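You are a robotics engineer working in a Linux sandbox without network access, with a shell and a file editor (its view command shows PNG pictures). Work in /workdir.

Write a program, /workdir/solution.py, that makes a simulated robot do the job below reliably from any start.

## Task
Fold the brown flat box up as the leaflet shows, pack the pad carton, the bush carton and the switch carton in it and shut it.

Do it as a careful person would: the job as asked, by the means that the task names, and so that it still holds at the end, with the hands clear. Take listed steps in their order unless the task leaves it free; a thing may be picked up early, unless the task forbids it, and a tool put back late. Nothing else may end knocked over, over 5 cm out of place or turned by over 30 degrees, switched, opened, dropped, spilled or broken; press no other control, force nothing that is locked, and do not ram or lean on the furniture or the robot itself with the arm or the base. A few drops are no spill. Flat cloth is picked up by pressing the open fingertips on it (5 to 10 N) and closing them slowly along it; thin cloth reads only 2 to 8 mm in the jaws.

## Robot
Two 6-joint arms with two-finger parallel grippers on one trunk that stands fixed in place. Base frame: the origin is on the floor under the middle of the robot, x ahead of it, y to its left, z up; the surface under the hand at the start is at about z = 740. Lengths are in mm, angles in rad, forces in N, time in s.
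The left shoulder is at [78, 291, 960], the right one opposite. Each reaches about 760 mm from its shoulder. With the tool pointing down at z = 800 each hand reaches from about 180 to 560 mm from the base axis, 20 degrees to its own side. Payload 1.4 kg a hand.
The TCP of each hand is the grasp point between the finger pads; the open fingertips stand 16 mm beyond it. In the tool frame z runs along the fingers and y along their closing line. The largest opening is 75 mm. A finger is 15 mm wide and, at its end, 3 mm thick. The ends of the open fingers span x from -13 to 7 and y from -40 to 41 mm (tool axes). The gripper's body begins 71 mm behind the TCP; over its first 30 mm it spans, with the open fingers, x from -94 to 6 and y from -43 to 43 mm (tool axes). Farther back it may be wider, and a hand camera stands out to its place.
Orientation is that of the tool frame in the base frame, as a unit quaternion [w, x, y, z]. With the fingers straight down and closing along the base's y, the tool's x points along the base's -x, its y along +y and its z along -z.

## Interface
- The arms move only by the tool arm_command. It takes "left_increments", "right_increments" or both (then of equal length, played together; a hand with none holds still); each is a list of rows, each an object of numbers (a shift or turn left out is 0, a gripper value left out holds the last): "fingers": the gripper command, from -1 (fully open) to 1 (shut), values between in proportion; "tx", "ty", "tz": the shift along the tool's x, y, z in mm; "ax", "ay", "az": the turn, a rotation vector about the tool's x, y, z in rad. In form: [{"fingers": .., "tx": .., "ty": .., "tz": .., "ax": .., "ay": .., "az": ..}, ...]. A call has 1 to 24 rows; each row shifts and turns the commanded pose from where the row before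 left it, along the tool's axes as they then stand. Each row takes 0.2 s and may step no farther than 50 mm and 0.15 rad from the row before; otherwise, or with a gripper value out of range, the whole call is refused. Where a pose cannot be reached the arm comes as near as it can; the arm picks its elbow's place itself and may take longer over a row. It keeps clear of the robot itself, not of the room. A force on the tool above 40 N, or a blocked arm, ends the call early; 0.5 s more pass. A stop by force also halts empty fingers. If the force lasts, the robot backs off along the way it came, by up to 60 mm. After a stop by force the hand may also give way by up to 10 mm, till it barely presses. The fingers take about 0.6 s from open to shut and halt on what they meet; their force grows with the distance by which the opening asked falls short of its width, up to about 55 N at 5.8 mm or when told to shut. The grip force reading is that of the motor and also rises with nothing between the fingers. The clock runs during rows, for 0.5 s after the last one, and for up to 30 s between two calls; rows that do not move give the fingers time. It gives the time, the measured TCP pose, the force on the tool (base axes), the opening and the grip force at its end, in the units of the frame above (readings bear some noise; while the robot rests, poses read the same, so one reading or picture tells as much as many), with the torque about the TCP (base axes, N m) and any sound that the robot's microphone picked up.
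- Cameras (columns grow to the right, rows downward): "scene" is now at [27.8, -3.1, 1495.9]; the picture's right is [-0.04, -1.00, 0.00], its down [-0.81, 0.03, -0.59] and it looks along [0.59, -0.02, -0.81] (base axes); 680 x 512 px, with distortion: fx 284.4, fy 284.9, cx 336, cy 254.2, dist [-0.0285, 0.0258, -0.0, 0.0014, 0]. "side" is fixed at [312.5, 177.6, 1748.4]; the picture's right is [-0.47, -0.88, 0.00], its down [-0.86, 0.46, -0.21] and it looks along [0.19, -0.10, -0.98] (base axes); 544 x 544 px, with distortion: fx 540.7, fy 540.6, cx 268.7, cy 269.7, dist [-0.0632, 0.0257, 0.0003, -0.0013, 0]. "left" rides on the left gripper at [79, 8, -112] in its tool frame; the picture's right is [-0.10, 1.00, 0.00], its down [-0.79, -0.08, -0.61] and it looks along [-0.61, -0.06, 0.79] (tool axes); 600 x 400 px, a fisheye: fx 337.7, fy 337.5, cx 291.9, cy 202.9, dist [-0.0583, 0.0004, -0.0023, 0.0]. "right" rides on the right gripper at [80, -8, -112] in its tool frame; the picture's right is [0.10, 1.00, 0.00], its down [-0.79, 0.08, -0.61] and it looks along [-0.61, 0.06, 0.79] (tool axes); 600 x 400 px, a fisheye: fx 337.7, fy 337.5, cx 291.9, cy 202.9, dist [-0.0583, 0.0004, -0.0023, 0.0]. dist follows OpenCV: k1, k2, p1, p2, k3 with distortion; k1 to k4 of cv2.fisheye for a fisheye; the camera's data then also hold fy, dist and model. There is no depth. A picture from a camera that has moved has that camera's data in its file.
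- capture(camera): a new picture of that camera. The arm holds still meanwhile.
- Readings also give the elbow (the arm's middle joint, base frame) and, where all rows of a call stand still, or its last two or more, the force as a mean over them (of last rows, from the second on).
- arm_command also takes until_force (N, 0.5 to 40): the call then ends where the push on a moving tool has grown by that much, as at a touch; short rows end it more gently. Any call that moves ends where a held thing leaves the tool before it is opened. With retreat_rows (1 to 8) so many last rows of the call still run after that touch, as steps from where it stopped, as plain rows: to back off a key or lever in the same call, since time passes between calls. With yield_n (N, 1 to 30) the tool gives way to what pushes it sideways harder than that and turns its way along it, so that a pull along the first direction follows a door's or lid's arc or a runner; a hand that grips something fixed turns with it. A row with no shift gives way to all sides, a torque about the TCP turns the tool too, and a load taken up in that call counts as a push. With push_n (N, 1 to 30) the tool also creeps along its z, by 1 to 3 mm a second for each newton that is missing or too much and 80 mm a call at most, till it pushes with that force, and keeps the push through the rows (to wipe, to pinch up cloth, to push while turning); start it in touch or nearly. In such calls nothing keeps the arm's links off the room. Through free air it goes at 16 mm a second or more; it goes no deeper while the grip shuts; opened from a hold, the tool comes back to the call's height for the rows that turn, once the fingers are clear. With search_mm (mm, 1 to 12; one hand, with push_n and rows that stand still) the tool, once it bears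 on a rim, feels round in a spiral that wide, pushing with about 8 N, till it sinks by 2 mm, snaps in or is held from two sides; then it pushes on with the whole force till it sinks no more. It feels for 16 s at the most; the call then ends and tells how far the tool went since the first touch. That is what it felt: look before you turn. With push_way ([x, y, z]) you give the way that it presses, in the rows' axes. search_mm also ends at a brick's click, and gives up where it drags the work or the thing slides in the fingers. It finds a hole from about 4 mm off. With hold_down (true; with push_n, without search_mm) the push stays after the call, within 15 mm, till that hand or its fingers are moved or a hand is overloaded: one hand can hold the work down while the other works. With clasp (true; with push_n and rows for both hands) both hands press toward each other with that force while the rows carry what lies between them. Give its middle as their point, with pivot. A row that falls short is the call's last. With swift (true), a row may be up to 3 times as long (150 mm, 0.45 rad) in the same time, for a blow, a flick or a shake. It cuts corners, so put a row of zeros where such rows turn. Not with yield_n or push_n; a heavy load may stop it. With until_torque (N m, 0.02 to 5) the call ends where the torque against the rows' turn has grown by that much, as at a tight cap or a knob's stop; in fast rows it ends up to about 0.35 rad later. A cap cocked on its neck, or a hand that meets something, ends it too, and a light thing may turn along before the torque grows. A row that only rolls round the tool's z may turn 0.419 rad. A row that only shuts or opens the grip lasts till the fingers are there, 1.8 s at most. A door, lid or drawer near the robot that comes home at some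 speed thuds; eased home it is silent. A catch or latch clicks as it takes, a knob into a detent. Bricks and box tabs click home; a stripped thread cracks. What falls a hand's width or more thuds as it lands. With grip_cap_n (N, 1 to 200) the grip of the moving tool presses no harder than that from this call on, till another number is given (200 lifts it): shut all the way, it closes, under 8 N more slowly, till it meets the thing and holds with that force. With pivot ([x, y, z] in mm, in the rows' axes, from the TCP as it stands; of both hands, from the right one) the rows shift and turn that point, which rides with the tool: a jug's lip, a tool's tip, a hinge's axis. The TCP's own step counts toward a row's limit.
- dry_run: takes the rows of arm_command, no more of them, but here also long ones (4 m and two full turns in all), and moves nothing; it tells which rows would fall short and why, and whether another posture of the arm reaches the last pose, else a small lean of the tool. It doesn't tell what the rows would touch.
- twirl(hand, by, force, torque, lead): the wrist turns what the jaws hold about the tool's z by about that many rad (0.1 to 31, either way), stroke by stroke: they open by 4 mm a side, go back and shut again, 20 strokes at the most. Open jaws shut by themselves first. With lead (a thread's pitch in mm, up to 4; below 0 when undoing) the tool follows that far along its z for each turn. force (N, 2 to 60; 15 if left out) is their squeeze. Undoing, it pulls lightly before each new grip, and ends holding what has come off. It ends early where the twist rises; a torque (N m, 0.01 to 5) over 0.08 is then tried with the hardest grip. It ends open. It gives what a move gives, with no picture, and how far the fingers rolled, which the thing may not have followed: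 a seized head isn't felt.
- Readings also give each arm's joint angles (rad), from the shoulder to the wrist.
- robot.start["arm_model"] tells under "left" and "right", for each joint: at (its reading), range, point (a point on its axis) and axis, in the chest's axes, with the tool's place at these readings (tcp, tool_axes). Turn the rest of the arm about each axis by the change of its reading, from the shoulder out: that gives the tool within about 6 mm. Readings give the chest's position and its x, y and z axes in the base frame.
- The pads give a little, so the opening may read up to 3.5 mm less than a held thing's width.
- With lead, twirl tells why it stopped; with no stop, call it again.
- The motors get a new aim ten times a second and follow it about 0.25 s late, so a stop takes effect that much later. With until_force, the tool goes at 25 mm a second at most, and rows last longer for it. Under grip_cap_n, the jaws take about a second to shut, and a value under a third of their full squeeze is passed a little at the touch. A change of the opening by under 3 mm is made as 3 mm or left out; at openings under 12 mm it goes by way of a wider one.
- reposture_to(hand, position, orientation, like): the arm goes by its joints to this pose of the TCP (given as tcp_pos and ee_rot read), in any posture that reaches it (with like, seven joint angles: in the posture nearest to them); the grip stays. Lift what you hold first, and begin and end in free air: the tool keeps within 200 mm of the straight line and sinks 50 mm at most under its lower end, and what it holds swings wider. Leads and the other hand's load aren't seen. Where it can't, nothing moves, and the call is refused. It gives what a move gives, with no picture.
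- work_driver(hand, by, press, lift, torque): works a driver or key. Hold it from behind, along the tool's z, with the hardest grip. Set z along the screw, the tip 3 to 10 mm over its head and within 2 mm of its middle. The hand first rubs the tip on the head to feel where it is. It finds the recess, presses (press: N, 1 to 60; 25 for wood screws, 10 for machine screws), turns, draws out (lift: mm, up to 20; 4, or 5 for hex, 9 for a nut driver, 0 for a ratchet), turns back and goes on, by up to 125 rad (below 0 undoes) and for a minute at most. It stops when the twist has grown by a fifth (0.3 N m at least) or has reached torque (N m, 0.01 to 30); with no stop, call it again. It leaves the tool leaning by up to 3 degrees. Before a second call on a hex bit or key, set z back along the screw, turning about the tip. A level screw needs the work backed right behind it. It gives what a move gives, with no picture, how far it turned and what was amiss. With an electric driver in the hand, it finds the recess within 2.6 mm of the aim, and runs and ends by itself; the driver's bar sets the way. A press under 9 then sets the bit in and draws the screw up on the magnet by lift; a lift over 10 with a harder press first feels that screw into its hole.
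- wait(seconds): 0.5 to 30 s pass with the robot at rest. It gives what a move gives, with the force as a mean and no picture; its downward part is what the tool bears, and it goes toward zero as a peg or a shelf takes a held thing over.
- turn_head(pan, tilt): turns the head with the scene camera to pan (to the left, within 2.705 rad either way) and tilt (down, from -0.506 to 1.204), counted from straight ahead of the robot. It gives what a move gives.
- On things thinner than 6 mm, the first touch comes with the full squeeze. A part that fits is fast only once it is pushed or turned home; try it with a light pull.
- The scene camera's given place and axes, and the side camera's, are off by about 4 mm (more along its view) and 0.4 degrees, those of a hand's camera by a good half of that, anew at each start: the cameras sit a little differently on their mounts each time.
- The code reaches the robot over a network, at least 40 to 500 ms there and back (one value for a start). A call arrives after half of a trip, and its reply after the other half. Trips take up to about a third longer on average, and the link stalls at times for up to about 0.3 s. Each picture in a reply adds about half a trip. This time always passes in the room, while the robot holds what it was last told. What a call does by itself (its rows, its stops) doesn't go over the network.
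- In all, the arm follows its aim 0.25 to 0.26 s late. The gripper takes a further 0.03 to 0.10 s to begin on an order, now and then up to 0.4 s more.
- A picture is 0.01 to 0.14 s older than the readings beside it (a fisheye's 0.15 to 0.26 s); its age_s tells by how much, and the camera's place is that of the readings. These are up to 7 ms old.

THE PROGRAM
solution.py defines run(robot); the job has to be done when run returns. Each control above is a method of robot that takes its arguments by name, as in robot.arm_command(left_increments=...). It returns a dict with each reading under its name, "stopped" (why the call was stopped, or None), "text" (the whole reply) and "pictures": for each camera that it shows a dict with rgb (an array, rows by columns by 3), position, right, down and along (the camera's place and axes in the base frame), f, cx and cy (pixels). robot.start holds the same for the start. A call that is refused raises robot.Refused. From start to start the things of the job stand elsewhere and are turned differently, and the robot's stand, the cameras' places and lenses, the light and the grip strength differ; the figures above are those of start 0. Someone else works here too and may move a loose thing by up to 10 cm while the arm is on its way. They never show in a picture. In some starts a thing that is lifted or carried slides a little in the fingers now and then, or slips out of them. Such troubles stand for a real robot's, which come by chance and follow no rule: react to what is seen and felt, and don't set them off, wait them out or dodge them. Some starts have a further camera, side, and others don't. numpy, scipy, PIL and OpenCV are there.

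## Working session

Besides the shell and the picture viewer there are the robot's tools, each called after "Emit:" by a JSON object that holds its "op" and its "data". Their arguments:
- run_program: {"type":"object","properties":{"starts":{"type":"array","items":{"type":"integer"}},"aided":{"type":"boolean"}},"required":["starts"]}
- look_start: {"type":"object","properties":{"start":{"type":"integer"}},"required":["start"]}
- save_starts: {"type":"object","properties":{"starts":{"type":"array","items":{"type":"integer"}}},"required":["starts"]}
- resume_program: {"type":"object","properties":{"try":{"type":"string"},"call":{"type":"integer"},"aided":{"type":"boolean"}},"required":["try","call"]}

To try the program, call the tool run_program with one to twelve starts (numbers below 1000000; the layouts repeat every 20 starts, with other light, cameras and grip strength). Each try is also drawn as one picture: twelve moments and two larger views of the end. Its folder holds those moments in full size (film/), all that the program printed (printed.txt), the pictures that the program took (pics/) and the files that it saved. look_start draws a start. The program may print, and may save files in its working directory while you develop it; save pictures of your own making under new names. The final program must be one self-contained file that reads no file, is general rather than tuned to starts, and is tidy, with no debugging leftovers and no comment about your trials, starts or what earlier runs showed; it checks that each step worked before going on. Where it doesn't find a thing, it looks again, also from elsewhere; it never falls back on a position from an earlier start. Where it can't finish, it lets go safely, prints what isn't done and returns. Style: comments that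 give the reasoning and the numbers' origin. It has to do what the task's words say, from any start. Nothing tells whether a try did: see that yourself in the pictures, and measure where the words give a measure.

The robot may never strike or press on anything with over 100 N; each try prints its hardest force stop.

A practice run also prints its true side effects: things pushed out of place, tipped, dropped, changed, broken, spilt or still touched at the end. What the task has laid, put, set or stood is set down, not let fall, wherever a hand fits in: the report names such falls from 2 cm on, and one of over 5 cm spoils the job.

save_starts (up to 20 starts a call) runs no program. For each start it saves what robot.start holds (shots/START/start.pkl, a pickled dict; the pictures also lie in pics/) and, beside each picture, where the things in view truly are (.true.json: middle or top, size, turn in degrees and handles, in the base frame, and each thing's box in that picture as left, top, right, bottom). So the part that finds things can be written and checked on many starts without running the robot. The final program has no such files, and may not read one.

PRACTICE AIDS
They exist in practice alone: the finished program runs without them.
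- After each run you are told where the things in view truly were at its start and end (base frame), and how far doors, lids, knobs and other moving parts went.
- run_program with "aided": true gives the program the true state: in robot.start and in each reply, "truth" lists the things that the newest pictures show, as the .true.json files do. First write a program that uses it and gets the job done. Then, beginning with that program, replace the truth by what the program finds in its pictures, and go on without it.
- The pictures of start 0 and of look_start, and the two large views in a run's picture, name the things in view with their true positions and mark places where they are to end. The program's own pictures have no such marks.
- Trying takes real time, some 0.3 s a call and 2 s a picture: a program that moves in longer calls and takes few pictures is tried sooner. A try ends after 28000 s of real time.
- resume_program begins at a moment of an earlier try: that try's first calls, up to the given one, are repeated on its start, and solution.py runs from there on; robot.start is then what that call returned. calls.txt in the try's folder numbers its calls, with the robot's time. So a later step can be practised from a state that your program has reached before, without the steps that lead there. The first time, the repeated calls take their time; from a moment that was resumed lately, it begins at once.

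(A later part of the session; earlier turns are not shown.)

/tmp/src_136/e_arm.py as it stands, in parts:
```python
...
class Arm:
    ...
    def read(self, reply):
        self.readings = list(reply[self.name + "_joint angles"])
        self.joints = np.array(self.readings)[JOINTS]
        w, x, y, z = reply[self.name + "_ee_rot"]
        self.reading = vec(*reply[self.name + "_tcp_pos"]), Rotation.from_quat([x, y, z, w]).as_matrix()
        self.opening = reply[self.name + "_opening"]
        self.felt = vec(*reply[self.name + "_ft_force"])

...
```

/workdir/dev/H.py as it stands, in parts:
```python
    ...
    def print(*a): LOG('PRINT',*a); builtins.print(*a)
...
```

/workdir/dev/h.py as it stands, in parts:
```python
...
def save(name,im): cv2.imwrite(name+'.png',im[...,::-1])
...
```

```bash
cd /workdir && sed -n 225,400p runs/137_start1058/calls.txt | cut -c1-110
```

```text
225 434.9 s capture
226 438.2 s arm_command
227 441.7 s arm_command
228 442.9 s wait
229 443.1 s capture
230 446.8 s arm_command
231 449.9 s arm_command
232 453.2 s arm_command
233 455.3 s arm_command
234 458.5 s arm_command
235 459.7 s wait
236 459.9 s capture
237 464.6 s arm_command
238 466.3 s arm_command
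239 471.9 s arm_command
240 473.0 s arm_command
241 479.7 s wait
242 484.7 s arm_command
243 489.9 s arm_command
244 491.1 s wait
245 491.2 s capture
246 495.5 s arm_command
247 497.2 s arm_command
248 503.1 s arm_command
249 506.8 s arm_command
250 513.5 s wait
251 518.5 s arm_command
252 521.1 s arm_command
253 523.9 s arm_command
254 524.0 s capture
255 527.9 s arm_command
256 529.0 s wait
257 529.2 s capture
258 532.9 s arm_command
259 536.1 s arm_command
260 537.2 s wait
261 537.5 s capture
262 540.7 s arm_command
263 545.8 s arm_command
264 547.0 s wait
265 547.2 s capture
266 549.8 s arm_command
267 551.0 s arm_command
268 551.9 s arm_command
269 554.9 s arm_command
270 556.1 s wait
271 556.3 s capture
272 557.8 s wait
273 557.9 s capture
274 561.9 s arm_command
275 566.3 s arm_command
276 569.2 s arm_command
277 570.5 s wait
278 570.7 s capture
279 572.2 s arm_command
280 574.7 s arm_command
281 576.7 s arm_command
282 577.6 s arm_command
283 578.5 s arm_command
284 579.4 s arm_command
285 580.8 s arm_command
286 582.1 s arm_command
287 584.0 s arm_command
288 585.0 s arm_command
289 585.9 s arm_command
290 586.8 s arm_command
291 587.7 s arm_command
292 588.6 s arm_command
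293 589.5 s arm_command
294 590.5 s arm_command
295 592.0 s arm_command
296 596.0 s arm_command
297 596.9 s arm_command
298 598.4 s arm_command
299 599.8 s arm_command
300 601.2 s arm_command
301 602.6 s arm_command
302 603.7 s arm_command
303 604.8 s arm_command
304 605.9 s arm_command
305 607.1 s arm_command
306 608.2 s arm_command
307 609.3 s arm_command
308 610.4 s arm_command
309 611.8 s arm_command
310 613.2 s arm_command
311 614.8 s arm_command
312 617.5 s arm_command
313 620.4 s arm_command
314 623.2 s arm_command
315 625.7 s arm_command
316 628.5 s arm_command
317 629.4 s arm_command
318 629.6 s capture
319 633.1 s arm_command
320 634.3 s wait
321 634.5 s capture
322 637.5 s arm_command
323 641.1 s arm_command
324 642.3 s wait
325 642.5 s capture
326 646.2 s arm_command
327 654.5 s arm_command
328 656.7 s arm_command
329 658.0 s arm_command
330 662.5 s arm_command
331 663.7 s wait
332 663.9 s capture
333 666.5 s arm_command
334 667.9 s arm_command
335 670.8 s arm_command
336 672.0 s wait
337 672.2 s capture
338 673.6 s wait
339 673.9 s capture
340 678.5 s arm_command
341 678.7 s capture
342 680.0 s arm_command
343 683.4 s arm_command
344 684.6 s wait
345 684.8 s capture
346 687.4 s arm_command
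347 692.6 s arm_command
348 693.5 s arm_command
349 694.9 s arm_command
350 696.4 s arm_command
351 697.8 s arm_command
352 698.7 s arm_command
353 699.8 s arm_command
354 700.9 s arm_command
355 702.1 s arm_command
356 703.2 s arm_command
357 704.3 s arm_command
358 705.5 s arm_command
359 706.7 s arm_command
360 708.1 s arm_command
361 709.5 s arm_command
362 711.0 s arm_command
363 713.8 s arm_command
364 716.6 s arm_command
365 719.3 s arm_command
366 721.9 s arm_command
367 725.1 s arm_command
368 726.2 s arm_command
369 726.4 s capture
370 729.8 s arm_command
371 731.0 s wait
372 731.2 s capture
373 734.5 s arm_command
374 738.0 s arm_command
375 739.3 s wait
376 739.5 s capture
377 743.1 s arm_command
378 752.0 s arm_command
379 754.1 s arm_command
380 755.5 s arm_command
381 760.1 s arm_command
382 761.3 s wait
383 761.5 s capture
384 764.3 s arm_command
385 765.7 s arm_command
386 768.5 s arm_command
387 769.6 s wait
388 769.8 s capture
389 771.2 s wait
390 771.4 s capture
391 776.0 s arm_command
392 776.2 s capture
393 777.5 s arm_command
394 780.8 s arm_command
395 782.0 s wait
396 782.1 s capture
397 784.7 s arm_command
398 790.1 s arm_command
399 791.0 s arm_command
400 791.9 s arm_command
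```

```bash
cd /workdir && ls runs/137_start1058/pics/*.png | sed 's/.*\///' | tr '\n' ' ' | cut -c1-1800; echo; cat src/h_moves*.py | sed -n 1,260p
```

```text
000_left.png 000_right.png 000_scene.png 000_side.png 006_scene.png 007_scene.png 011_left.png 015_left.png 019_left.png 023_left.png 028_left.png 032_left.png 036_left.png 038_scene.png 039_scene.png 043_right.png 046_right.png 050_right.png 054_right.png 059_right.png 063_right.png 067_right.png 069_scene.png 070_scene.png 072_scene.png 073_scene.png 077_left.png 088_left.png 090_right.png 093_left.png 099_left.png 102_right.png 108_left.png 147_scene.png 150_left.png 155_right.png 160_left.png 166_left.png 169_right.png 176_left.png 212_scene.png 215_left.png 219_right.png 224_left.png 230_left.png 233_right.png 239_left.png 250_left.png 260_scene.png 263_left.png 267_right.png 275_right.png 285_right.png 295_scene.png 298_left.png 302_right.png 306_left.png 313_left.png 315_right.png 320_left.png 362_scene.png 365_left.png 369_right.png 377_left.png 382_left.png 384_right.png 386_scene.png 390_right.png 415_scene.png 418_left.png 422_right.png 429_left.png 435_left.png 437_right.png 439_scene.png 443_right.png 468_scene.png 471_left.png 475_right.png 482_left.png 487_left.png 490_right.png 492_scene.png 496_right.png 521_scene.png 524_left.png 528_right.png 535_left.png 540_left.png 542_right.png 544_scene.png 548_right.png 572_scene.png 575_left.png 579_right.png 586_left.png 591_left.png 593_right.png 595_scene.png 599_right.png 623_scene.png 626_left.png 630_right.png 

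# ---------------------------------------------------------------- ways of working the card
#
# A crease bends like a spring up to 17 degrees and yields under a steady torque from there on.
# Let go, it keeps about 0.6 of what it was bent beyond those 17, and 5 to 8 degrees more if it was
# held for ten seconds. So a panel that is to stand square has to be folded almost flat.

YIELD_TORQUE = 100.0  # N mm, for a side or the front wall


def springback(top):
    """The angle at which a crease comes to rest after it was folded to top."""
    return 0.585 * (top - 17)


class Crease:
    """One of the base's creases, seen from its end. Angles: 0 lies flat outward, 90 is upright."""

    def __init__(self, cell, x, y, out):
        self.cell, self.spot, self.outward = cell, (x, y, CARD / 2), out

    @property
    def hinge(self):
        return self.cell.at(*self.spot)

    def way(self, angle=0.0):
        return lean(self.cell.way(*self.outward), UP, angle)

    def plane(self, out, up):
        return self.way() * out + UP * up

    def at(self, radius, angle):
        """A point on the panel's outer face."""
        return self.hinge + radius * self.way(angle) - CARD / 2 * self.way(angle + 90)

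    def polar(self, point):
        """The radius and the panel's angle at which its outer face touches a point."""
        out, up = (point - self.hinge) @ self.way(), (point - self.hinge)[2]
        radius = np.hypot(out, up)
        return radius, (np.arctan2(up, out) / DEG + 90) % 360 - 90 + CARD / 2 / radius / DEG

    def hand(self, slant, camera=-AHEAD, pitch=0.0):
        """Tool axes that close across the crease, the hand leaning outward by slant."""
        return hand_axes(self.way(270 - slant), camera - self.way() * (self.way() @ camera), pitch)

    def fingertip(self, axes, opening, outer=True):
        """The inner edge of the outer or the inner finger's end, in the tool's axes."""
        return TIP + (0, np.sign(axes[:, 1] @ self.way()) * (1 if outer else -1) * opening / 2, 0)

    def pad_corner(self, axes, opening):
        """The lowest point of the outer finger's pad."""
        pitched = abs(axes[2, 0]) > 0.05
        return self.fingertip(axes, opening) + (lowest_corner(axes, 0)[0] if pitched else 1, 0, 1)


class Sweep:
    """Leads a fingertip round a crease.

    The arm gives by several mm a newton, so what the tip lags tells how much force was missing,
    and that is added for the next step.
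    """

    def __init__(self, cell, arm, crease, axes, point, extra=0.0):
        self.cell, self.arm, self.crease, self.axes, self.point = cell, arm, crease, axes, point
        self.extra = vec(extra, 0)  # along the arc and along the crease
        self.along, self.aside = np.cross(UP, crease.way()), 0.0

    def step(self, at, force=None, speed=120, opening=None):
        return Step(at, self.axes, self.point, opening, force, speed)

    def reached(self):
        return self.crease.polar(self.arm.where(self.point))

    def keep_track(self):
        """Stays at the place along the crease where the finger is, as sliding on would cost grip."""
        self.aside = (self.arm.where(self.point) - self.crease.hinge) @ self.along

    def to(self, angle, at, force, gain):
        ways, at = np.array([self.crease.way(angle + 90), self.along]), at + self.aside * self.along
        self.cell.go(self.arm, self.step(at, force + self.extra @ ways))
        lag = ways @ (at - self.arm.where(self.point))
        self.extra = self.extra + gain * lag / [self.arm.give(way, self.point) for way in ways]
        return lag[0]


class Hold:
    """A hand that hovers over the card, and then presses it onto the bench with its fingertips."""

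    def __init__(self, cell, arm, spot, axes, opening, height=CARD):
        self.cell, self.arm, self.spot, self.height = cell, arm, spot, height
        self.pose = Step(ZERO, axes, lowest_corner(axes, 0) * (1, 0, 1), opening)
        cell.go(arm, arm.off(self.step(), -90 * axes[:, 2]), self.step(8))

    def step(self, height=0.0, **changes):
        return replace(self.pose, at=self.cell.at(*self.spot, self.height + height), **changes)

    def press(self, force, sideways=ZERO):
        """The command lies well under the bench. If the robot's base is in its way, less has to do."""
        for share in (1, 0.8, 0.6):
            with suppress(Trouble):
                return self.cell.go(self.arm, self.step(speed=30),
                                    self.step(force=share * (sideways - UP * force), speed=60))
        raise Trouble(f"the {self.arm.name} hand cannot hold the card down")

    def leave(self):
        self.cell.go(self.arm, self.step(speed=60), self.step(15, speed=60),
                     self.arm.off(self.step(), -90 * self.pose.axes[:, 2]))


def stance(cell, heading, pitch):
    """Axes of an upright hand whose camera is so many degrees round from straight ahead."""
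    return hand_axes(-UP, rot(UP * cell.mirror * heading * DEG) @ AHEAD, pitch)


def lowest_corner(axes, opening):
    corners = np.array([(x, y * (opening / 2 + wall), 16)
                        for x in (-5, 7) for wall in (0, 2.5) for y in (1, -1)])
    return corners[(corners @ axes[2]).argmin()]


def touch_bench(cell, arm, step, opening):
    """Sets a fingertip on the bench, whose height is known, and so corrects the arm's own."""
    cell.go(arm, replace(step, at=step.at + UP * 4, speed=40),
            replace(step, at=step.at - UP * 2, force=-UP * 2, speed=20))
    corner, errors = lowest_corner(step.axes, opening), arm.errors(arm.joints)
    row = (errors[:3] - skew(arm.pose()[1] @ corner) @ errors[3:])[2:]
    height = arm.where(corner)[2] - TABLE + 0.05 * arm.felt[2]
    cell.belief.measure(ARMS[arm.name], row, row @ cell.belief.mean[ARMS[arm.name]] - height, 0.4)


def flick(cell, crease, axes, opening, width, push, angles, hold):
    """Lifts a flat panel, which no finger gets under, by the friction of a pad on its cut edge.

    The fingertip slides along the bench against the edge, pushes toward the crease and takes the
    edge up through the angles. Gives the angle that the panel has sprung back to.
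    """
    arm, out = cell.front, crease.way()
    corner, point = lowest_corner(axes, opening), crease.pad_corner(axes, opening)
    step = Sweep(cell, arm, crease, axes, point).step

    def edge(beyond=0.0, height=0.0):
        return crease.at(width + beyond, 0) + UP * ((point - corner) @ axes[2] + height)

    def lift(push, angles, rest):
        def force(angle):
            bend = YIELD_TORQUE * min(angle / 17, 1) / width
            return bend * crease.way(angle + 90) - push * crease.way(angle)

        sweep = Sweep(cell, arm, crease, axes, point, 1)
        cell.go(arm, step(edge(), -out * min(push, 5) - UP * 3, 20), step(edge(0, -2), -out * 4 - UP * 5, 20),
                step(edge(), -out * push - UP * 2, 20))
        sweep.keep_track()
        for angle in angles:
            for _ in range(3):
                lag = sweep.to(angle, crease.at(width, angle), force(angle), (0.8, 0.4))
                # Off the edge, the finger springs in over the card.
                if (arm.where(point) - crease.hinge) @ crease.way(angle) < width - 9:
                    cell.go(arm, step(arm.where(point) + UP * 40))
                    return False
                if lag < min(3 if angle == angles[-1] else 7, 0.4 * width * angle * DEG):
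                    break
        # Let go at once, the edge would snap off the pad. So it is led back down as the push eases.
        half = (angles[-1] + rest) / 2
        cell.go(arm, step(crease.at(width, half), 0.7 * force(half), 200),
                step(crease.at(width, rest), -0.3 * push * crease.way(rest), 200),
                step(crease.at(width + 8, rest), speed=60))
        return True

    rest = springback(angles[-1]) - 1
    for _ in range(5):
        cell.go(arm, arm.off(step(edge(6), opening=opening), UP * 70), step(edge(6, 12)))
        cell.look(arm)
        touch_bench(cell, arm, step(edge(5)), opening)
        hold.press(17, out * max(push - 4, 0) / 2)
        # At first only the finger's corner bears on the cut face, and soon slides off it. But after
        # a nudge the crease's friction keeps the edge a millimetre up, where it lies on the pad.
        if lift(4, (2, 4.5), 3):
            cell.go(arm, step(edge(6, 3), speed=40), step(edge(5, -2), -UP * 2, 20))
            if lift(push, angles, rest):
                return rest
    raise Trouble("the edge keeps slipping off the finger")


def roll_over(cell, arm, name, root, out, along, radius, top, seconds, pitches=(0,)):
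    """Takes an ear or a wing between the fingers and folds it to top by rolling the hand.

    root is the point of the crease that the fingertips are level with, out the way from there into
    the flat panel and along the way on along the crease, toward the hand.
    """
    def frame():
        shift, axes = cell.belief.shape().frames[PANELS[name][0]]
        return shift + axes @ vec(*root, 0), axes @ vec(*out, 0), axes @ vec(*along, 0), axes[:, 2]

    def step(angle, opening, back=0.0, roll=None, speed=100):
        axes = hand_axes(-crease, side * lean(flat, inward, angle if roll is None else roll), pitch)
        at = centre + radius * lean(flat, inward, angle) + back * crease
        return Step(at, axes, TIP, opening, None, speed)

    def reaches(angle):
        return arm.margin(step(angle, 0).at, step(angle, 0).axes) > 0.14

    centre, flat, crease, inward = frame()
    start = cell.belief.angle(name)
    # The wrist may not roll all the way. It can start part way round, as the outer finger leads the
    # panel there from 75 degrees off, or end up to 12 degrees short and hold for longer.
    choices = []
    for side, pitch, short in itertools.product((1, -1), pitches, (0, 4, 8, 12)):
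        angles = list(itertools.takewhile(reaches, range(top - short, int(start) - 10, -8)))
        if angles and angles[-1] < start + 75:
            cost = max(angles[-1], start, 0) + abs(pitch) / 2 + 3 * short
            choices.append((cost, max(angles[-1], start), angles[0], side, pitch))
    if not choices:
        raise Trouble(f"the {arm.name} hand cannot roll over {name}")
    _, first, last, side, pitch = min(choices)
    opening = min(75, 46 + 0.7 * (first - start))
    cell.go(arm, arm.off(step(start, opening, roll=first), crease * 70))
    cell.look(arm)
    centre, flat, crease, inward = frame()
    cell.go(arm, step(start, opening, roll=first, speed=80), *[step(start, 36, roll=first)] * 2,
            *[step(angle, 30, roll=first, speed=40) for angle in np.linspace(start, first, 3)[1:]],
            *[step(first, 16)] * 2)
    cell.grip(arm, step(first, 0), 200, 1)
    cell.go(arm, *[step(angle, 0) for angle in np.linspace(first, last, 14)[1:]])
    cell.pause(seconds + top - last if start < 60 else 25)
    held, rest = arm.opening > 1, springback(last) + 2
    cell.go(arm, *[step(angle, 0) for angle in np.linspace(last, rest, 6)[1:]], *[step(rest, 30)] * 2,
            step(rest, 30, 30), arm.off(step(rest, 30), crease * 70))
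    cell.belief.expect(name, 90, 5)
    cell.belief.shaken(5, 2)
    if not held:
        raise Trouble(f"{name} slipped out of the fingers")


def strip_is_flat(cell):
    """Whether front wall, top and inner wall still lie about level."""
    front, top, inner = map(cell.belief.angle, STRIP)
    return front + (top + inner) / 2 < 14


def drag_spots(cell, goal):
    """For each arm a spot on the flat ends of the blank that it can press all the way to the goal."""
    def fits(arm, spot):
        ends = [drag_step(arm, place, spot).at for place in (cell.belief.mean[:3], goal)]
        return all(at[0] > max(cell.bench_edge + 15, 250) and 240 < np.linalg.norm((at - arm.foot)[:2]) < 530
                   for at in ends)

    # Far apart, the two fingers turn the blank best. A half raised strip overhangs the floor's edge.
    lines = {cell.front: (-155, -100, -40) if strip_is_flat(cell) else (-10,), cell.back: (275, 225, 170)}
    spots = {arm: next((spot[::-1] for spot in itertools.product(ys, (0, 40, -40, 70, -70))
                        if fits(arm, spot[::-1])), None) for arm, ys in lines.items()}
    return {arm: spot for arm, spot in spots.items() if spot}


def drag_step(arm, place, spot, shift=ZERO, **changes):
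    at = vec(*place[:2], TABLE + CARD) + rot(UP * place[2]) @ vec(*spot, 0)
    tilt = np.clip((np.linalg.norm((at - arm.foot)[:2]) - 430) / 4.3, 0, 30)  # upright, it reaches 485 mm
    return Step(at + shift, arm.easy_axes(at, tilt, 30), **changes)


def drag(cell, goal):
    """Slides the blank under both hands' fingertips. Their pads grip it better than the bench does."""
```

```bash
cd /workdir && python3 - <<'E'
from PIL import Image, ImageDraw
d='runs/137_start1058/pics/'
names=['295_scene','298_left','302_right','313_left','315_right','320_left','362_scene','365_left','369_right']
W,H=520,360
out=Image.new('RGB',(W*3,H*3))
for i,n in enumerate(names):
    im=Image.open(d+n+'.png').convert('RGB')
    if 'scene' in n: im=im.crop((220,220,480,400))
    im=im.resize((W,H),Image.LANCZOS); ImageDraw.Draw(im).text((5,5),n,fill=(255,255,0))
    out.paste(im,((i%3)*W,(i//3)*H))
out.save('/tmp/m1058.png')
E
```

```text
(no output)
```

View /tmp/m1058.png

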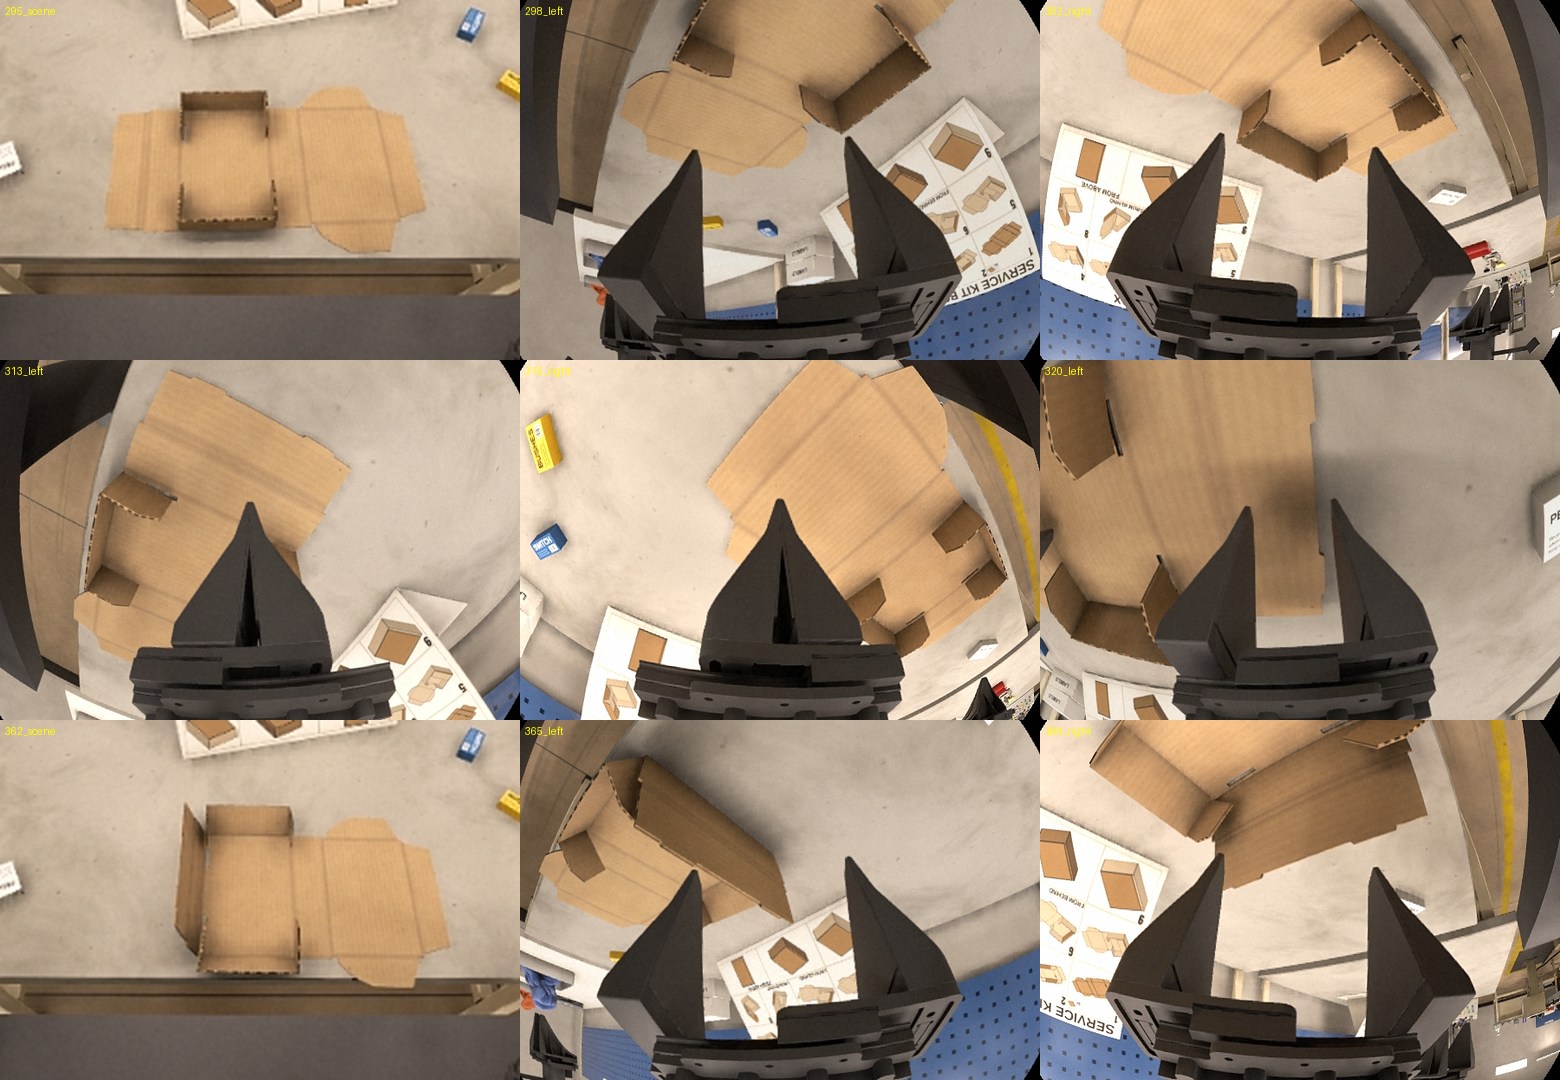

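```bash
cd /workdir && cat src/z_main*.py; cat dev/H.py; cat dev/use.sh
```

```text
# ---------------------------------------------------------------- the job

# Places of the left hand, with tilt and roll, that all show the blank and spread over the joints'
# working ranges, so that the arm's errors can be told apart.
SIGHTS = [(260, 130, 880, 0, 0), (330, 170, 830, 15, 80), (400, 40, 820, 20, -30), (300, -60, 830, 20, -90),
          (430, 110, 800, 0, 90), (300, 60, 790, 10, 30), (380, 200, 800, -10, 0)]


def find_blank(cell):
    cell.read(cell.robot.turn_head(pan=0, tilt=0.95))
    cell.restart(cell.arms)
    cell.park(at=WIDE, opening=75)
    picture = cell.survey()
    cell.bench_edge, cell.leaflet = find_bench_edge(picture), find_leaflet(picture)
    cell.mirror = 1 if np.cos(cell.belief.mean[2]) < 0 else -1


def calibrate(cell, arm):
    belief, fits = cell.belief, 0
    before = belief.mean.copy(), belief.cov.copy()
    for x, y, z, tilt, roll in SIGHTS:
        at = vec(x, y * arm.side + cell.belief.mean[1] / 2, z)
        cell.go(arm, arm.above(at, tilt, roll, 75))
        fits += cell.sees_box(arm)
    cell.park(arm)
    # Had the blank been moved meanwhile, that would pass for an error of the arm.
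    if fits < 4 or not cell.sees_box():
        belief.mean, belief.cov = before
        raise Trouble(f"the {arm.name} hand does not see the blank where the head does")


def job(cell):
    """The steps in the leaflet's order: what, how it is done, and how it is checked."""
    yield "find the blank", lambda: find_blank(cell), cell.survey
    for arm in cell.arms:
        yield f"calibrate the {arm.name} arm", lambda: calibrate(cell, arm), cell.survey
    yield "make room", lambda: clear_bench(cell), cell.survey
    for which, sx in (("far", -cell.mirror), ("near", cell.mirror)):
        side, ears = [("side", sx)], [[("ear", sx, sy)] for sy in (1, -1)]
        yield (f"fold up the {which} side", lambda: fold_side(cell, which),
               lambda: check_creases(cell, side, side, *ears))
    for which, sy in (("front", -1), ("back", 1)):
        yield (f"fold in the {which} ears", lambda: fold_ears(cell, sy),
               lambda: check_creases(cell, [("ear", 1, sy), ("ear", -1, sy)]))
    yield "roll the front wall over", lambda: fold_front(cell), lambda: check_front(cell)
    yield "fold up the back", lambda: raise_back(cell), lambda: check_back(cell)
    yield ("fold in the wings", lambda: fold_wings(cell),
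           lambda: check_creases(cell, [("wing", 1), ("wing", -1)]))
    yield "fold in the flap", lambda: fold_flap(cell), lambda: check_creases(cell, ["flap"])
    for name in CARTONS:
        yield f"pack the {name} carton", lambda: pack(cell, name), lambda: check_packed(cell, name)
    yield "shut the lid", lambda: shut_lid(cell), lambda: check_shut(cell)


def attempt(cell, what, work, check):
    """Tries a step up to six times. Each try leaves out what the last check found done."""
    faults = (Trouble, cell.robot.Refused, ValueError, cv2.error)  # a useless picture can upset a fit
    for _ in range(6):
        done = True
        for part in (work, check):
            try:
                part()
            except faults as trouble:
                print(f"{what}: {trouble}")
                done = False
                with suppress(*faults):
                    cell.back_off()
        if done:
            return True
    return False


def run(robot):
    cell = Cell(robot)
    steps = job(cell)
    for what, work, check in steps:
        if not attempt(cell, what, work, check):
            print("Not done:", ", ".join([what] + [step[0] for step in steps]))
            return
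    print("The box is folded, packed and shut.")
# harness for the final source: logs truth against belief, checkpoints each step, resumes
SRC='/workdir/src'
exec(open('/workdir/dev/h.py').read())
def caller():
    f=sys._getframe(2); n=[]
    while f and len(n)<1:
        if f.f_code.co_name not in('go','move','_mv','each','both','grip','park','<lambda>','fit','look','<listcomp>','to','_ft','squeeze','_g','g'): n.append('%s:%d'%(f.f_code.co_name,f.f_lineno))
        f=f.f_back
    return n[0]
def errs(c):
    r=c.robot; t=r.T.get('brown flat box'); o=''
    if t and 'brown flat box' in r.fresh: o='dbox %s %.1f'%(c.belief.mean[:2]-t['centre'][:2],wrap(c.belief.mean[2]-t['yaw']*DEG)/DEG)
    return o+''.join(' %s:%.0f/%.0f'%(nm(k),c.belief.angle(k),v) for k,v in r.angles().items() if abs(c.belief.angle(k)-v)>2.5)
def things(c):
    r=c.robot; o=''; seen=vars(r).setdefault('cs',{})
    for n in CARTONS:
        t=r.T.get(n+' carton')
        if t:
            v=np.r_[t['centre'],t['yaw'],t.get('tilt',0)]
            if n not in seen or np.abs(seen[n]-v).max()>3: seen[n]=v; o+=' %s%s'%(n,v.round().astype(int).tolist())
    return o
_move,_obs,_attempt,_find,_scan=Cell.move,Belief.observe,attempt,find_carton,Belief.scan
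def _mv(c,paths,*a,**k):
    try: _move(c,paths,*a,**k)
    finally:
        B=rot(UP*c.belief.mean[2]); o=''
        for arm,st in paths.items():
            s=st[-1]; e=(arm.where(TIP if s.point is None else s.point)-s.at)@B
            o+=' %s e%s o%.0f L%.0f F%s'%('fb'[arm is c.back],e.round().astype(int).tolist(),arm.opening,np.linalg.norm(arm.command[0]-arm.reading[0]),(arm.felt@B).round().astype(int).tolist())
        LOG(caller()+o.replace(', ',','),c.robot.say()+things(c))
def _ft(b,pic,*a):
    r=_obs(b,pic,*a); LOG('   fit p%d'%CELL.robot.pics,r,errs(CELL)); return r
def _sc(b,pic,ranges):
    _scan(b,pic,ranges); LOG('   scan',{nm(k):(round(b.angle(k)),CELL.robot.T.get('brown flat box '+{v:n for n,v in SHORT.items()}[k],{}).get('now')) for k in ranges})
def find_carton(pic,name,*a,**k):
    p=_find(pic,name,*a,**k); t=CELL.robot.T.get(name+' carton')
    LOG('   find',name,None if p is None else '%s %.0f'%(p[:2]-t['centre'][:2],wrap(2*(p[2]-t['yaw']*DEG))/2/DEG) if t else p); return p
_pic=Cell.picture
def _p(c,arm=None):
    r=c.robot; r.pics=r.n+1; p=_pic(c,arm); d={k:v for k,v in vars(p).items() if k not in('light','brown','hidden','rgb')}
    pickle.dump(dict(pic=d,png=cv2.imencode('.png',p.rgb[...,::-1])[1],belief=plain(c.belief),angles={k:r.T['brown flat box '+n].get('now',0) for n,k in SHORT.items() if 'brown flat box '+n in r.T},box=r.box(),index=c.index,T={n:r.T.get(n+' carton') for n in CARTONS}),open('p%03d.pkl'%r.n,'wb'))
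    return p
if 'Off' not in globals(): Cell.move,Belief.observe,Belief.scan,Cell.picture=_mv,_ft,_sc,_p
_sights=Cell.sights
def _si(c,creases):
    pics=_sights(c,creases); r=c.robot
    pickle.dump(dict(pics=[{k:v for k,v in vars(p).items() if k not in('light','brown','hidden')} for p in pics],belief=plain(c.belief),creases=creases,angles={k:r.T['brown flat box '+n].get('now',0) for n,k in SHORT.items() if 'brown flat box '+n in r.T},box=r.box(),index=c.index),open('sight%03d.pkl'%r.n,'wb'))
    return pics
if 'Off' not in globals(): Cell.sights=_si
def key(rep): return '%.1f_%d'%(rep['t'],round(1000*sum(rep['left_joint angles']+rep['right_joint angles'])))
def run(robot):
    global CELL,print
    import builtins,traceback
    def print(*a): LOG('PRINT',*a); builtins.print(*a)
    spy=Spy(robot); spy.pics=0; first=0; spy.t=0
    if globals().get('FROM'):
        CELL=c=restore(spy,FROM); first=c.index; LOG('from',FROM)
        vars(c).update({k:v for k,v in vars(Cell(Spy(type('R',(),dict(start=pickle.load(open('/workdir/shots/13/start.pkl','rb')),Refused=0))))).items() if k not in vars(c)})
    else: CELL=c=Cell(spy)
    t0=time.time()
    try:
        for i,(what,work,doubts) in enumerate(job(c)):
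            if i<first: continue
            c.index=i; LOG('==',i,what,'call',spy.n,'t',spy.t,'real %.0f'%(time.time()-t0))
            if i: checkpoint(c,'ck%d'%i)
            if i==globals().get('STOP'): return
            if not attempt(c,what,work,doubts): LOG('FAILED',what); c.back_off(); break
        c.picture(); spy.told={}; spy.lb=''; spy.cs={}; LOG('END',spy.say(),things(c),'t',spy.t,'real %.0f'%(time.time()-t0))
    except Exception: LOG('CRASH',traceback.format_exc()[-900:])
def checkpoint(c,name):
    pickle.dump(dict(n=c.robot.n,cell=plain(c),refs={},belief=plain(c.belief),left=plain(c.left),right=plain(c.right)),open(name+'.pkl','wb'))
# usage: use.sh [run-number step [stop]] : sets solution.py to the harness, resuming at that step
cd /workdir
if [ -n "$1" ] && [ "$1" != "-" ]; then d=$(basename runs/$1*); echo "FROM='$d/ck$2'; STOP=${3:-None}" > solution.py; echo $d; grep "^== $2 " runs/$d/log.txt; else echo "STOP=${2:-None}" > solution.py; fi
echo "exec(open('/workdir/dev/H.py').read())" >> solution.py
```

```bash
cd /workdir && cat dev/x343.py; cat dev/h.py; sed -n 260,330p src/h_moves*.py; sed -n 1,3p runs/137_start1058/calls.txt
```

```text
exec(open('/workdir/dev/H.py').read())
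def setup(robot):
    global CELL,print
    import builtins
    def print(*a): LOG('PRINT',*a)
    spy=Spy(robot); spy.pics=0; spy.t=0
    CELL=c=restore(spy,'123_start1027/ck3'); c.read(robot.start); c.index=8
    for a in c.arms: a.restart()
    b=spy.box(); c.belief.mean[:3]=b[0]+DB[0],b[1]+DB[1],b[2]*DEG
    for k,v in spy.angles().items(): c.belief.expect(k,v,1)
    _rp=robot.reposture_to
    class R2:
        start=robot.start; Refused=robot.Refused
        def __getattr__(s,k):
            f=getattr(robot,k)
            def g(**kw):
                try: return f(**kw)
                except robot.Refused as e: LOG('   refused',k,str(e)[:200]); raise
            return g
    spy.r=R2()
    return c
DB=(6,1)
# dev harness: logging, truth, checkpoints
import glob, pickle, json, sys, time, os
for _f in sorted(glob.glob(''+globals().get('SRC','/workdir/dev/src_old')+'/*.py')): exec(compile(open(_f).read(),_f,'exec'))
np.set_printoptions(suppress=True,precision=1,linewidth=200)
_log=open('log.txt','w')
def LOG(*a): _log.write(' '.join(map(str,a))+'\n'); _log.flush()
SHORT={'front wall':'front','wall top':'top','inner wall':'inner','back wall':'back','lid':'lid','lid flap':'flap','right side':('side',1),'left side':('side',-1),'right lid wing':('wing',1),'left lid wing':('wing',-1),
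 'right back ear':('ear',1,1),'right front ear':('ear',1,-1),'left back ear':('ear',-1,1),'left front ear':('ear',-1,-1)}
def nm(k): return k if isinstance(k,str) else k[0][0]+''.join('+-'[s<0] for s in k[1:])
class Spy:
    def __init__(s,r): s.r=r; s.start=r.start; s.Refused=r.Refused; s.n=0; s.last=r.start; s.T={}; s.told={}; s.note(r.start)
    def note(s,rep):
        s.last=rep; s.t=rep.get('t',vars(s).get('t',0))
        for t in rep.get('truth',[]): s.T[t['name']]=t
        s.fresh={t['name'] for t in rep.get('truth',[])}
    def __getattr__(s,k):
        f=getattr(s.r,k)
        def g(**kw):
            s.n+=1; rep=f(**kw)
            if k!='dry_run':
                s.note(rep)
                for l in rep['text'].split('\n'):
                    if any(w in l for w in('sound','short','stopped','reach','click','hear','thud')) and 'held thing' not in l: LOG('   !',s.n,l[:70 if 'held thing' in l else 200])
            return rep
        return g
    def angles(s): return {k:s.T['brown flat box '+n].get('now',0) for n,k in SHORT.items() if 'brown flat box '+n in s.fresh}
    def box(s):
        t=s.T.get('brown flat box'); return None if t is None else vec(*t['centre'][:2],t['yaw'])
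    def say(s):
        t=s.T.get('brown flat box',{}); b='box %s %s t%s '%([int(v) for v in t['centre']],t['yaw'],t['tilt']) if t else ''; b,s.lb=(b if b!=vars(s).get('lb') else ''),b
        return ('#%d '%s.n)+b+' '.join('%s=%.0f'%(nm(k),v) for k,v in s.angles().items() if abs(v-s.told.get(k,0))>1.5 and not s.told.update({k:v}))
def plain(o): return {k:v for k,v in vars(o).items() if not isinstance(v,(Belief,Arm,Spy,Cell)) and k not in('arms','robot','step') and not callable(v)}
def checkpoint(c,name):
    d=dict(n=c.robot.n,cell=plain(c),refs={k:v.name for k,v in vars(c).items() if isinstance(v,Arm)},belief=plain(c.belief),left=plain(c.left),right=plain(c.right))
    pickle.dump(d,open(name+'.pkl','wb')); LOG('CHECKPOINT',name,'call',c.robot.n,'t',c.robot.last.get('t'))
def restore(robot,path,cls=None):
    d=pickle.load(open('/workdir/runs/'+path+'.pkl','rb')); c=object.__new__(cls or Cell); vars(c).update(d['cell']); c.robot=robot; robot.n=d['n']
    c.belief=Belief(); vars(c.belief).update(d['belief'])
    for h in('left','right'):
        a=object.__new__(Arm); vars(a).update(d[h]); a.belief=c.belief; setattr(c,h,a); p,ax=a.pose_at(a.goal_joints); a.step=Step(p+ax@TIP,ax,TIP,None,a.force,60); vars(a).setdefault('readings',robot.start.get(h+'_joint angles'))
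    c.arms=(c.left,c.right)
    for k,v in d['refs'].items(): setattr(c,k,getattr(c,v))
    return c
def overlay(pic,shape):
    im=pic.rgb.copy()
    for u in silhouette(shape,pic)[2]:
        if np.abs(u).max()<2000: cv2.circle(im,(int(round(u[0])),int(round(u[1]))),1,(255,0,0),-1)
    return im
def save(name,im): cv2.imwrite(name+'.png',im[...,::-1])
def guarded(fn,c):
    import traceback
    try: fn(c)
    except (Exception,SystemExit): LOG(traceback.format_exc()[-400:])
    """Slides the blank under both hands' fingertips. Their pads grip it better than the bench does."""
    spots, press = drag_spots(cell, goal), -9 * UP
    if not spots:
        raise Trouble("the blank is out of reach")

    def each(steps):
        cell.move({arm: steps(arm) for arm in spots})

    def step(arm, share, shift=ZERO, **changes):
        return drag_step(arm, start + change * share, spots[arm], shift, **changes)

    start, change = cell.belief.mean[:3].copy(), 0
    each(lambda arm: [step(arm, 0, UP * 100, opening=0, speed=FAST)])
    cell.look(next(iter(spots)))
    start = cell.belief.mean[:3].copy()
    change = np.r_[goal[:2] - start[:2], wrap(goal[2] - start[2])]
    each(lambda arm: [step(arm, 0, UP * 12), step(arm, 0, speed=30), step(arm, 0, force=press, speed=60)])
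    landed = {arm: (arm.where() - step(arm, 0).at) * (1, 1, 0) for arm in spots}
    count = 1 + int(max(np.linalg.norm(step(arm, 1).at - step(arm, 0).at) for arm in spots) / 12)

    def pull(arm, share):
        """Too little for the bench's friction of 0.45, so that the blank never runs past its goal."""
        return 0.35 * 9 * unit(step(arm, share).at - step(arm, share - 1 / count).at + 1e-6)

    each(lambda arm: [step(arm, share, landed[arm], force=press + pull(arm, share), speed=70)
                      for share in np.arange(1, count + 1) / count])
    pulls = {arm: pull(arm, 1) for arm in spots}
    for _ in range(4):
        short = {arm: (step(arm, 1, landed[arm]).at - arm.where()) * (1, 1, 0) for arm in spots}
        if max(map(np.linalg.norm, short.values())) < 4:
            break
        pulls = {arm: pulls[arm] + short[arm] / 8 for arm in spots}  # the arms give 8 mm a newton
        each(lambda arm: [step(arm, 1, landed[arm], force=press + pulls[arm], speed=20)])
    end = {arm: (arm.where() - step(arm, 1).at) * (1, 1, 0) for arm in spots}
    each(lambda arm: [step(arm, 1, end[arm], force=press), step(arm, 1, end[arm], speed=60),
                      step(arm, 1, end[arm] + UP * 15, speed=60), step(arm, 1, UP * 130)])
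    cell.belief.mean[:3] = start + change
    cell.belief.shaken(10, 3)


def lies_at(cell, goal, shift, turn):
    place = cell.belief.mean[:3]
    return np.linalg.norm(place[:2] - goal[:2]) < shift and abs(wrap(place[2] - goal[2])) < turn * DEG


def bring(cell, goal):
    """Drags the blank till it lies within 10 mm and 3 degrees of the goal."""
    for _ in range(4):
        if lies_at(cell, goal, 10, 3):
            return
        drag(cell, goal)
        if not all([cell.sees_box(arm) for arm in cell.arms]):
            cell.park()
            cell.survey()
    if not lies_at(cell, goal, 15, 5):
        raise Trouble("the blank does not follow the fingers")


1 1.3 s turn_head
2 2.2 s reposture_to
3 3.1 s reposture_to
```

```bash
cd /workdir && grep -l "== 8 " runs/*/log.txt 2>/dev/null | wc -l; python3 - <<'E'
import glob,re
# true side angles at the start of step 8 in earlier aided logs
for f in sorted(glob.glob('/workdir/runs/*/log.txt'),key=lambda p:int(p.split('/')[3].split('_')[0]))[-60:]:
    t=open(f).read()
    if '== 8 ' not in t: continue
    pre=t.split('== 8 ')[0]
    print(f.split('/')[3], len(pre.splitlines()), end=' | ')
E
echo; f=$(grep -l "== 4 " runs/1[0-3]*/log.txt runs/9*/log.txt | tail -1); echo $f; sed -n '/== 4 /,/== 6 /p' $f | cut -c1-150 | head -120
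```

```text
34
102_start11 259 | 102_start5 266 | 102_start8 233 | 102_start13 247 | 102_start2 274 | 103_start6 376 | 103_start15 282 | 103_start10 225 | 103_start0 344 | 103_start12 245 | 103_start9 251 | 103_start1 306 | 103_start14 362 | 103_start16 265 | 103_start3 322 | 103_start4 284 | 104_start16 1 | 105_start16 1 | 106_start28 261 | 106_start39 259 | 106_start37 240 | 106_start33 240 | 106_start31 250 | 106_start36 261 | 106_start38 243 | 106_start35 260 | 106_start25 264 | 106_start21 303 | 106_start27 253 | 106_start22 260 | 113_start1006 191 | 
runs/117_start1015/log.txt
== 4 fold up the far side call 84 t 144.1 real 200grep: runs/9*/log.txt: No such file or directory
```

```bash
cd /workdir && python3 - <<'E'
import glob,re
for f in sorted(glob.glob('/workdir/runs/10[236]_*/log.txt')+glob.glob('/workdir/runs/113_*/log.txt')):
    t=open(f).read()
    if '== 8 ' not in t: continue
    pre,post=t.split('== 8 ')[0],t.split('== 8 ')[1].split('== 9 ')[0]
    o=[]
    for k in ('s+','s-','e+-','e--'):
        v=[int(x) for x in re.findall(r' '+re.escape(k)+r'=(-?\d+)',pre)]
        w=[int(x) for x in re.findall(r' '+re.escape(k)+r'=(-?\d+)',post)]
        o.append('%s max %s rest %s during %s'%(k,max(v or [0]),v[-1:] ,(min(w),max(w)) if w else None))
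    fr=[int(x) for x in re.findall(r' front=(-?\d+)',post)]
    print(f.split('/')[3],' | '.join(o[:2]),'|',o[2].split('rest')[1],'|',o[3].split('rest')[1],'front',max(fr or [0]))
E
sh dev/use.sh - 9; cat solution.py
```

```text
102_start11 s+ max 147 rest [92] during None | s- max 148 rest [92] during None |  [94] during (91, 93) |  [90] during (90, 94) front 91
102_start13 s+ max 146 rest [86] during (89, 92) | s- max 148 rest [86] during (86, 92) |  [94] during (90, 100) |  [91] during (88, 99) front 91
102_start2 s+ max 146 rest [88] during (92, 92) | s- max 148 rest [92] during None |  [93] during (90, 95) |  [94] during (90, 92) front 90
102_start5 s+ max 149 rest [92] during None | s- max 148 rest [92] during None |  [92] during (90, 94) |  [93] during (90, 92) front 91
102_start8 s+ max 145 rest [87] during (89, 92) | s- max 150 rest [92] during None |  [92] during (90, 97) |  [97] during (90, 93) front 90
103_start0 s+ max 148 rest [91] during None | s- max 147 rest [92] during None |  [94] during (91, 91) |  [93] during (90, 92) front 91
103_start1 s+ max 147 rest [90] during (90, 92) | s- max 148 rest [92] during (91, 91) |  [92] during (90, 123) |  [90] during (88, 92) front 91
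103_start10 s+ max 145 rest [86] during (90, 90) | s- max 144 rest [88] during (90, 90) |  [91] during (90, 94) |  [91] during (90, 94) front 91
103_start12 s+ max 142 rest [87] during (89, 89) | s- max 147 rest [93] during (91, 91) |  [90] during (91, 93) |  [92] during (90, 94) front 91
103_start14 s+ max 145 rest [88] during (90, 90) | s- max 148 rest [92] during None |  [94] during (90, 97) |  [96] during (90, 93) front 90
103_start15 s+ max 145 rest [86] during (81, 92) | s- max 147 rest [92] during (83, 89) |  [93] during (85, 109) |  [93] during (86, 119) front 91
103_start16 s+ max 146 rest [90] during (90, 92) | s- max 148 rest [92] during (91, 91) |  [93] during (88, 101) |  [95] during (90, 97) front 91
103_start3 s+ max 148 rest [92] during None | s- max 147 rest [92] during None |  [91] during (90, 94) |  [94] during (90, 92) front 91
103_start4 s+ max 147 rest [90] during None | s- max 148 rest [93] during (91, 91) |  [91] during (90, 97) |  [93] during (90, 96) front 91
103_start6 s+ max 147 rest [91] during None | s- max 147 rest [91] during (85, 90) |  [92] during (90, 96) |  [78] during (80, 93) front 90
103_start9 s+ max 146 rest [89] during (90, 90) | s- max 143 rest [89] during None |  [93] during (90, 92) |  [91] during (90, 93) front 90
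106_start21 s+ max 145 rest [88] during (90, 90) | s- max 148 rest [92] during None |  [93] during (90, 97) |  [93] during (90, 96) front 91
106_start22 s+ max 144 rest [87] during (89, 90) | s- max 144 rest [90] during None |  [92] during (90, 90) |  [90] during (90, 92) front 91
106_start25 s+ max 147 rest [92] during None | s- max 149 rest [92] during None |  [94] during (90, 97) |  [94] during (90, 97) front 91
106_start27 s+ max 144 rest [86] during (91, 91) | s- max 146 rest [92] during None |  [93] during (90, 95) |  [91] during (90, 95) front 91
106_start28 s+ max 144 rest [86] during (87, 91) | s- max 148 rest [92] during None |  [92] during (90, 98) |  [96] during (90, 98) front 91
106_start31 s+ max 147 rest [92] during None | s- max 144 rest [87] during (89, 91) |  [94] during (90, 92) |  [94] during (90, 98) front 91
106_start33 s+ max 144 rest [87] during (90, 90) | s- max 149 rest [92] during None |  [94] during (91, 98) |  [91] during (91, 96) front 91
106_start35 s+ max 146 rest [89] during (91, 91) | s- max 148 rest [92] during None |  [93] during (90, 90) |  [93] during (90, 90) front 90
106_start36 s+ max 144 rest [87] during (90, 90) | s- max 147 rest [92] during None |  [92] during (90, 98) |  [94] during (90, 93) front 91
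106_start37 s+ max 145 rest [86] during (90, 90) | s- max 147 rest [92] during None |  [93] during (91, 92) |  [93] during (90, 95) front 91
106_start38 s+ max 144 rest [86] during (90, 90) | s- max 143 rest [88] during (90, 90) |  [93] during (90, 95) |  [90] during (89, 92) front 90
106_start39 s+ max 145 rest [88] during (90, 90) | s- max 146 rest [92] during None |  [92] during (90, 94) |  [90] during (90, 92) front 91
113_start1006 s+ max 147 rest [93] during None | s- max 96 rest [91] during (89, 90) |  [94] during (90, 92) |  [85] during (88, 92) front 91
STOP=9
exec(open('/workdir/dev/H.py').read())
```

Emit:
{"op": "run_program", "data": {"starts": [1058], "aided": true}}

```text
start 1058: the program ran to its end; ended at 647 s after 331 calls; force stops 0; side effects: none; picture: runs/138_start1058/film.png
truly, at the start (base frame, mm): brown flat box middle [399.0, -122.0, 741.0], turned -163.0 degrees; pad carton middle [372.0, 364.0, 748.0], turned 118.0 degrees; brown flat box inside top [399.0, -123.0, 743.0], turned -163.0 degrees; bush carton middle [519.0, -498.0, 750.0], turned -134.0 degrees; switch carton middle [660.0, -454.0, 751.0], turned 147.0 degrees; brown flat box inner wall middle [354.0, 26.0, 741.0], turned to -0.0 degrees (shut 90.0, open 0.0); brown flat box right front ear middle [249.0, -66.0, 741.0], turned to -0.0 degrees (shut 90.0, open 0.0); brown flat box wall top middle [362.0, -1.0, 741.0], turned to -0.0 degrees (shut 90.0, open 0.0); brown flat box front wall middle [370.0, -29.0, 741.0], turned to -0.0 degrees (shut 90.0, open 0.0); brown flat box right side middle [277.0, -159.0, 741.0], turned to 0.0 degrees (shut 90.0, open 0.0); brown flat box left front ear middle [492.0, 9.0, 741.0], turned to -0.0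 degrees (shut 90.0, open 0.0); brown flat box right lid wing middle [344.0, -340.0, 741.0], turned to 0.0 degrees (shut 90.0, open 0.0); brown flat box left side middle [520.0, -85.0, 741.0], turned to 0.0 degrees (shut 90.0, open 0.0); brown flat box right back ear middle [306.0, -251.0, 741.0], turned to 0.0 degrees (shut 90.0, open 0.0); brown flat box back wall middle [427.0, -215.0, 741.0], turned to -0.0 degrees (shut 90.0, open 0.0); brown flat box lid flap middle [480.0, -386.0, 741.0], turned to 0.0 degrees (shut 90.0, open 0.0)
truly, at the end (base frame, mm): brown flat box middle [369.0, -2.0, 741.0], turned 180.0 degrees; pad carton middle [372.0, 364.0, 748.0], turned 118.0 degrees; brown flat box inside top [369.0, -3.0, 743.0], turned 180.0 degrees; bush carton middle [519.0, -498.0, 750.0], turned -134.0 degrees; switch carton middle [660.0, -454.0, 751.0], turned 147.0 degrees; brown flat box lid flap middle [367.0, -278.0, 742.0], turned to -0.0 degrees (shut 90.0, open 0.0); brown flat box right lid wing middle [252.0, -193.0, 742.0], turned to 0.3 degrees (shut 90.0, open 0.0); brown flat box lid middle [368.0, -191.0, 742.0], turned to -0.1 degrees (shut 90.0, open 0.0); brown flat box left lid wing middle [484.0, -195.0, 742.0], turned to 0.2 degrees (shut 90.0, open 0.0); brown flat box wall top middle [370.0, 67.0, 793.0], turned to 83.6 degrees (shut 90.0, open 0.0); brown flat box back wall middle [368.0, -99.0, 742.0], turned to 0.1 degrees (shut 90.0, open 0.0); brown flat box right front ear middle [298.0, 67.0, 767.0], turned to 89.6 degrees (shut 90.0, open 0.0); brown flat box front wall middle [370.0, 70.0, 767.0], turned to 89.5 degrees (shut 90.0, open 0.0); brown flat box right back ear middle [296.0, -69.0, 767.0], turned to 90.2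 degrees (shut 90.0, open 0.0); brown flat box inner wall middle [370.0, 63.0, 768.0], turned to 95.6 degrees (shut 90.0, open 0.0); brown flat box left front ear middle [442.0, 66.0, 767.0], turned to 89.6 degrees (shut 90.0, open 0.0)
truly, parts that move: brown flat box inner wall turns from 90 (shut) to 0 (open) degrees: -0 at the start, -0 to 99.6 on the way, 95.6 at the end; brown flat box right front ear turns from 90 (shut) to 0 (open) degrees: -0 at the start, -29.1 to 166.1 on the way, 89.6 at the end; brown flat box wall top turns from 90 (shut) to 0 (open) degrees: -0 at the start, -0.2 to 98.3 on the way, 83.6 at the end; brown flat box front wall turns from 90 (shut) to 0 (open) degrees: -0 at the start, -7.5 to 90.6 on the way, 89.5 at the end; brown flat box right side turns from 90 (shut) to 0 (open) degrees: 0 at the start, 0 to 147.1 on the way, 90.1 at the end; brown flat box left front ear turns from 90 (shut) to 0 (open) degrees: -0 at the start, -30.9 to 152 on the way, 89.6 at the end; brown flat box right lid wing turns from 90 (shut) to 0 (open) degrees: 0 at the start, 0 to 0.3 on the way, 0.3 at the end; brown flat box left side turns from 90 (shut) to 0 (open) degrees: 0 at the start, 0 to 147.5 on the way, 89.9 at the end
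```

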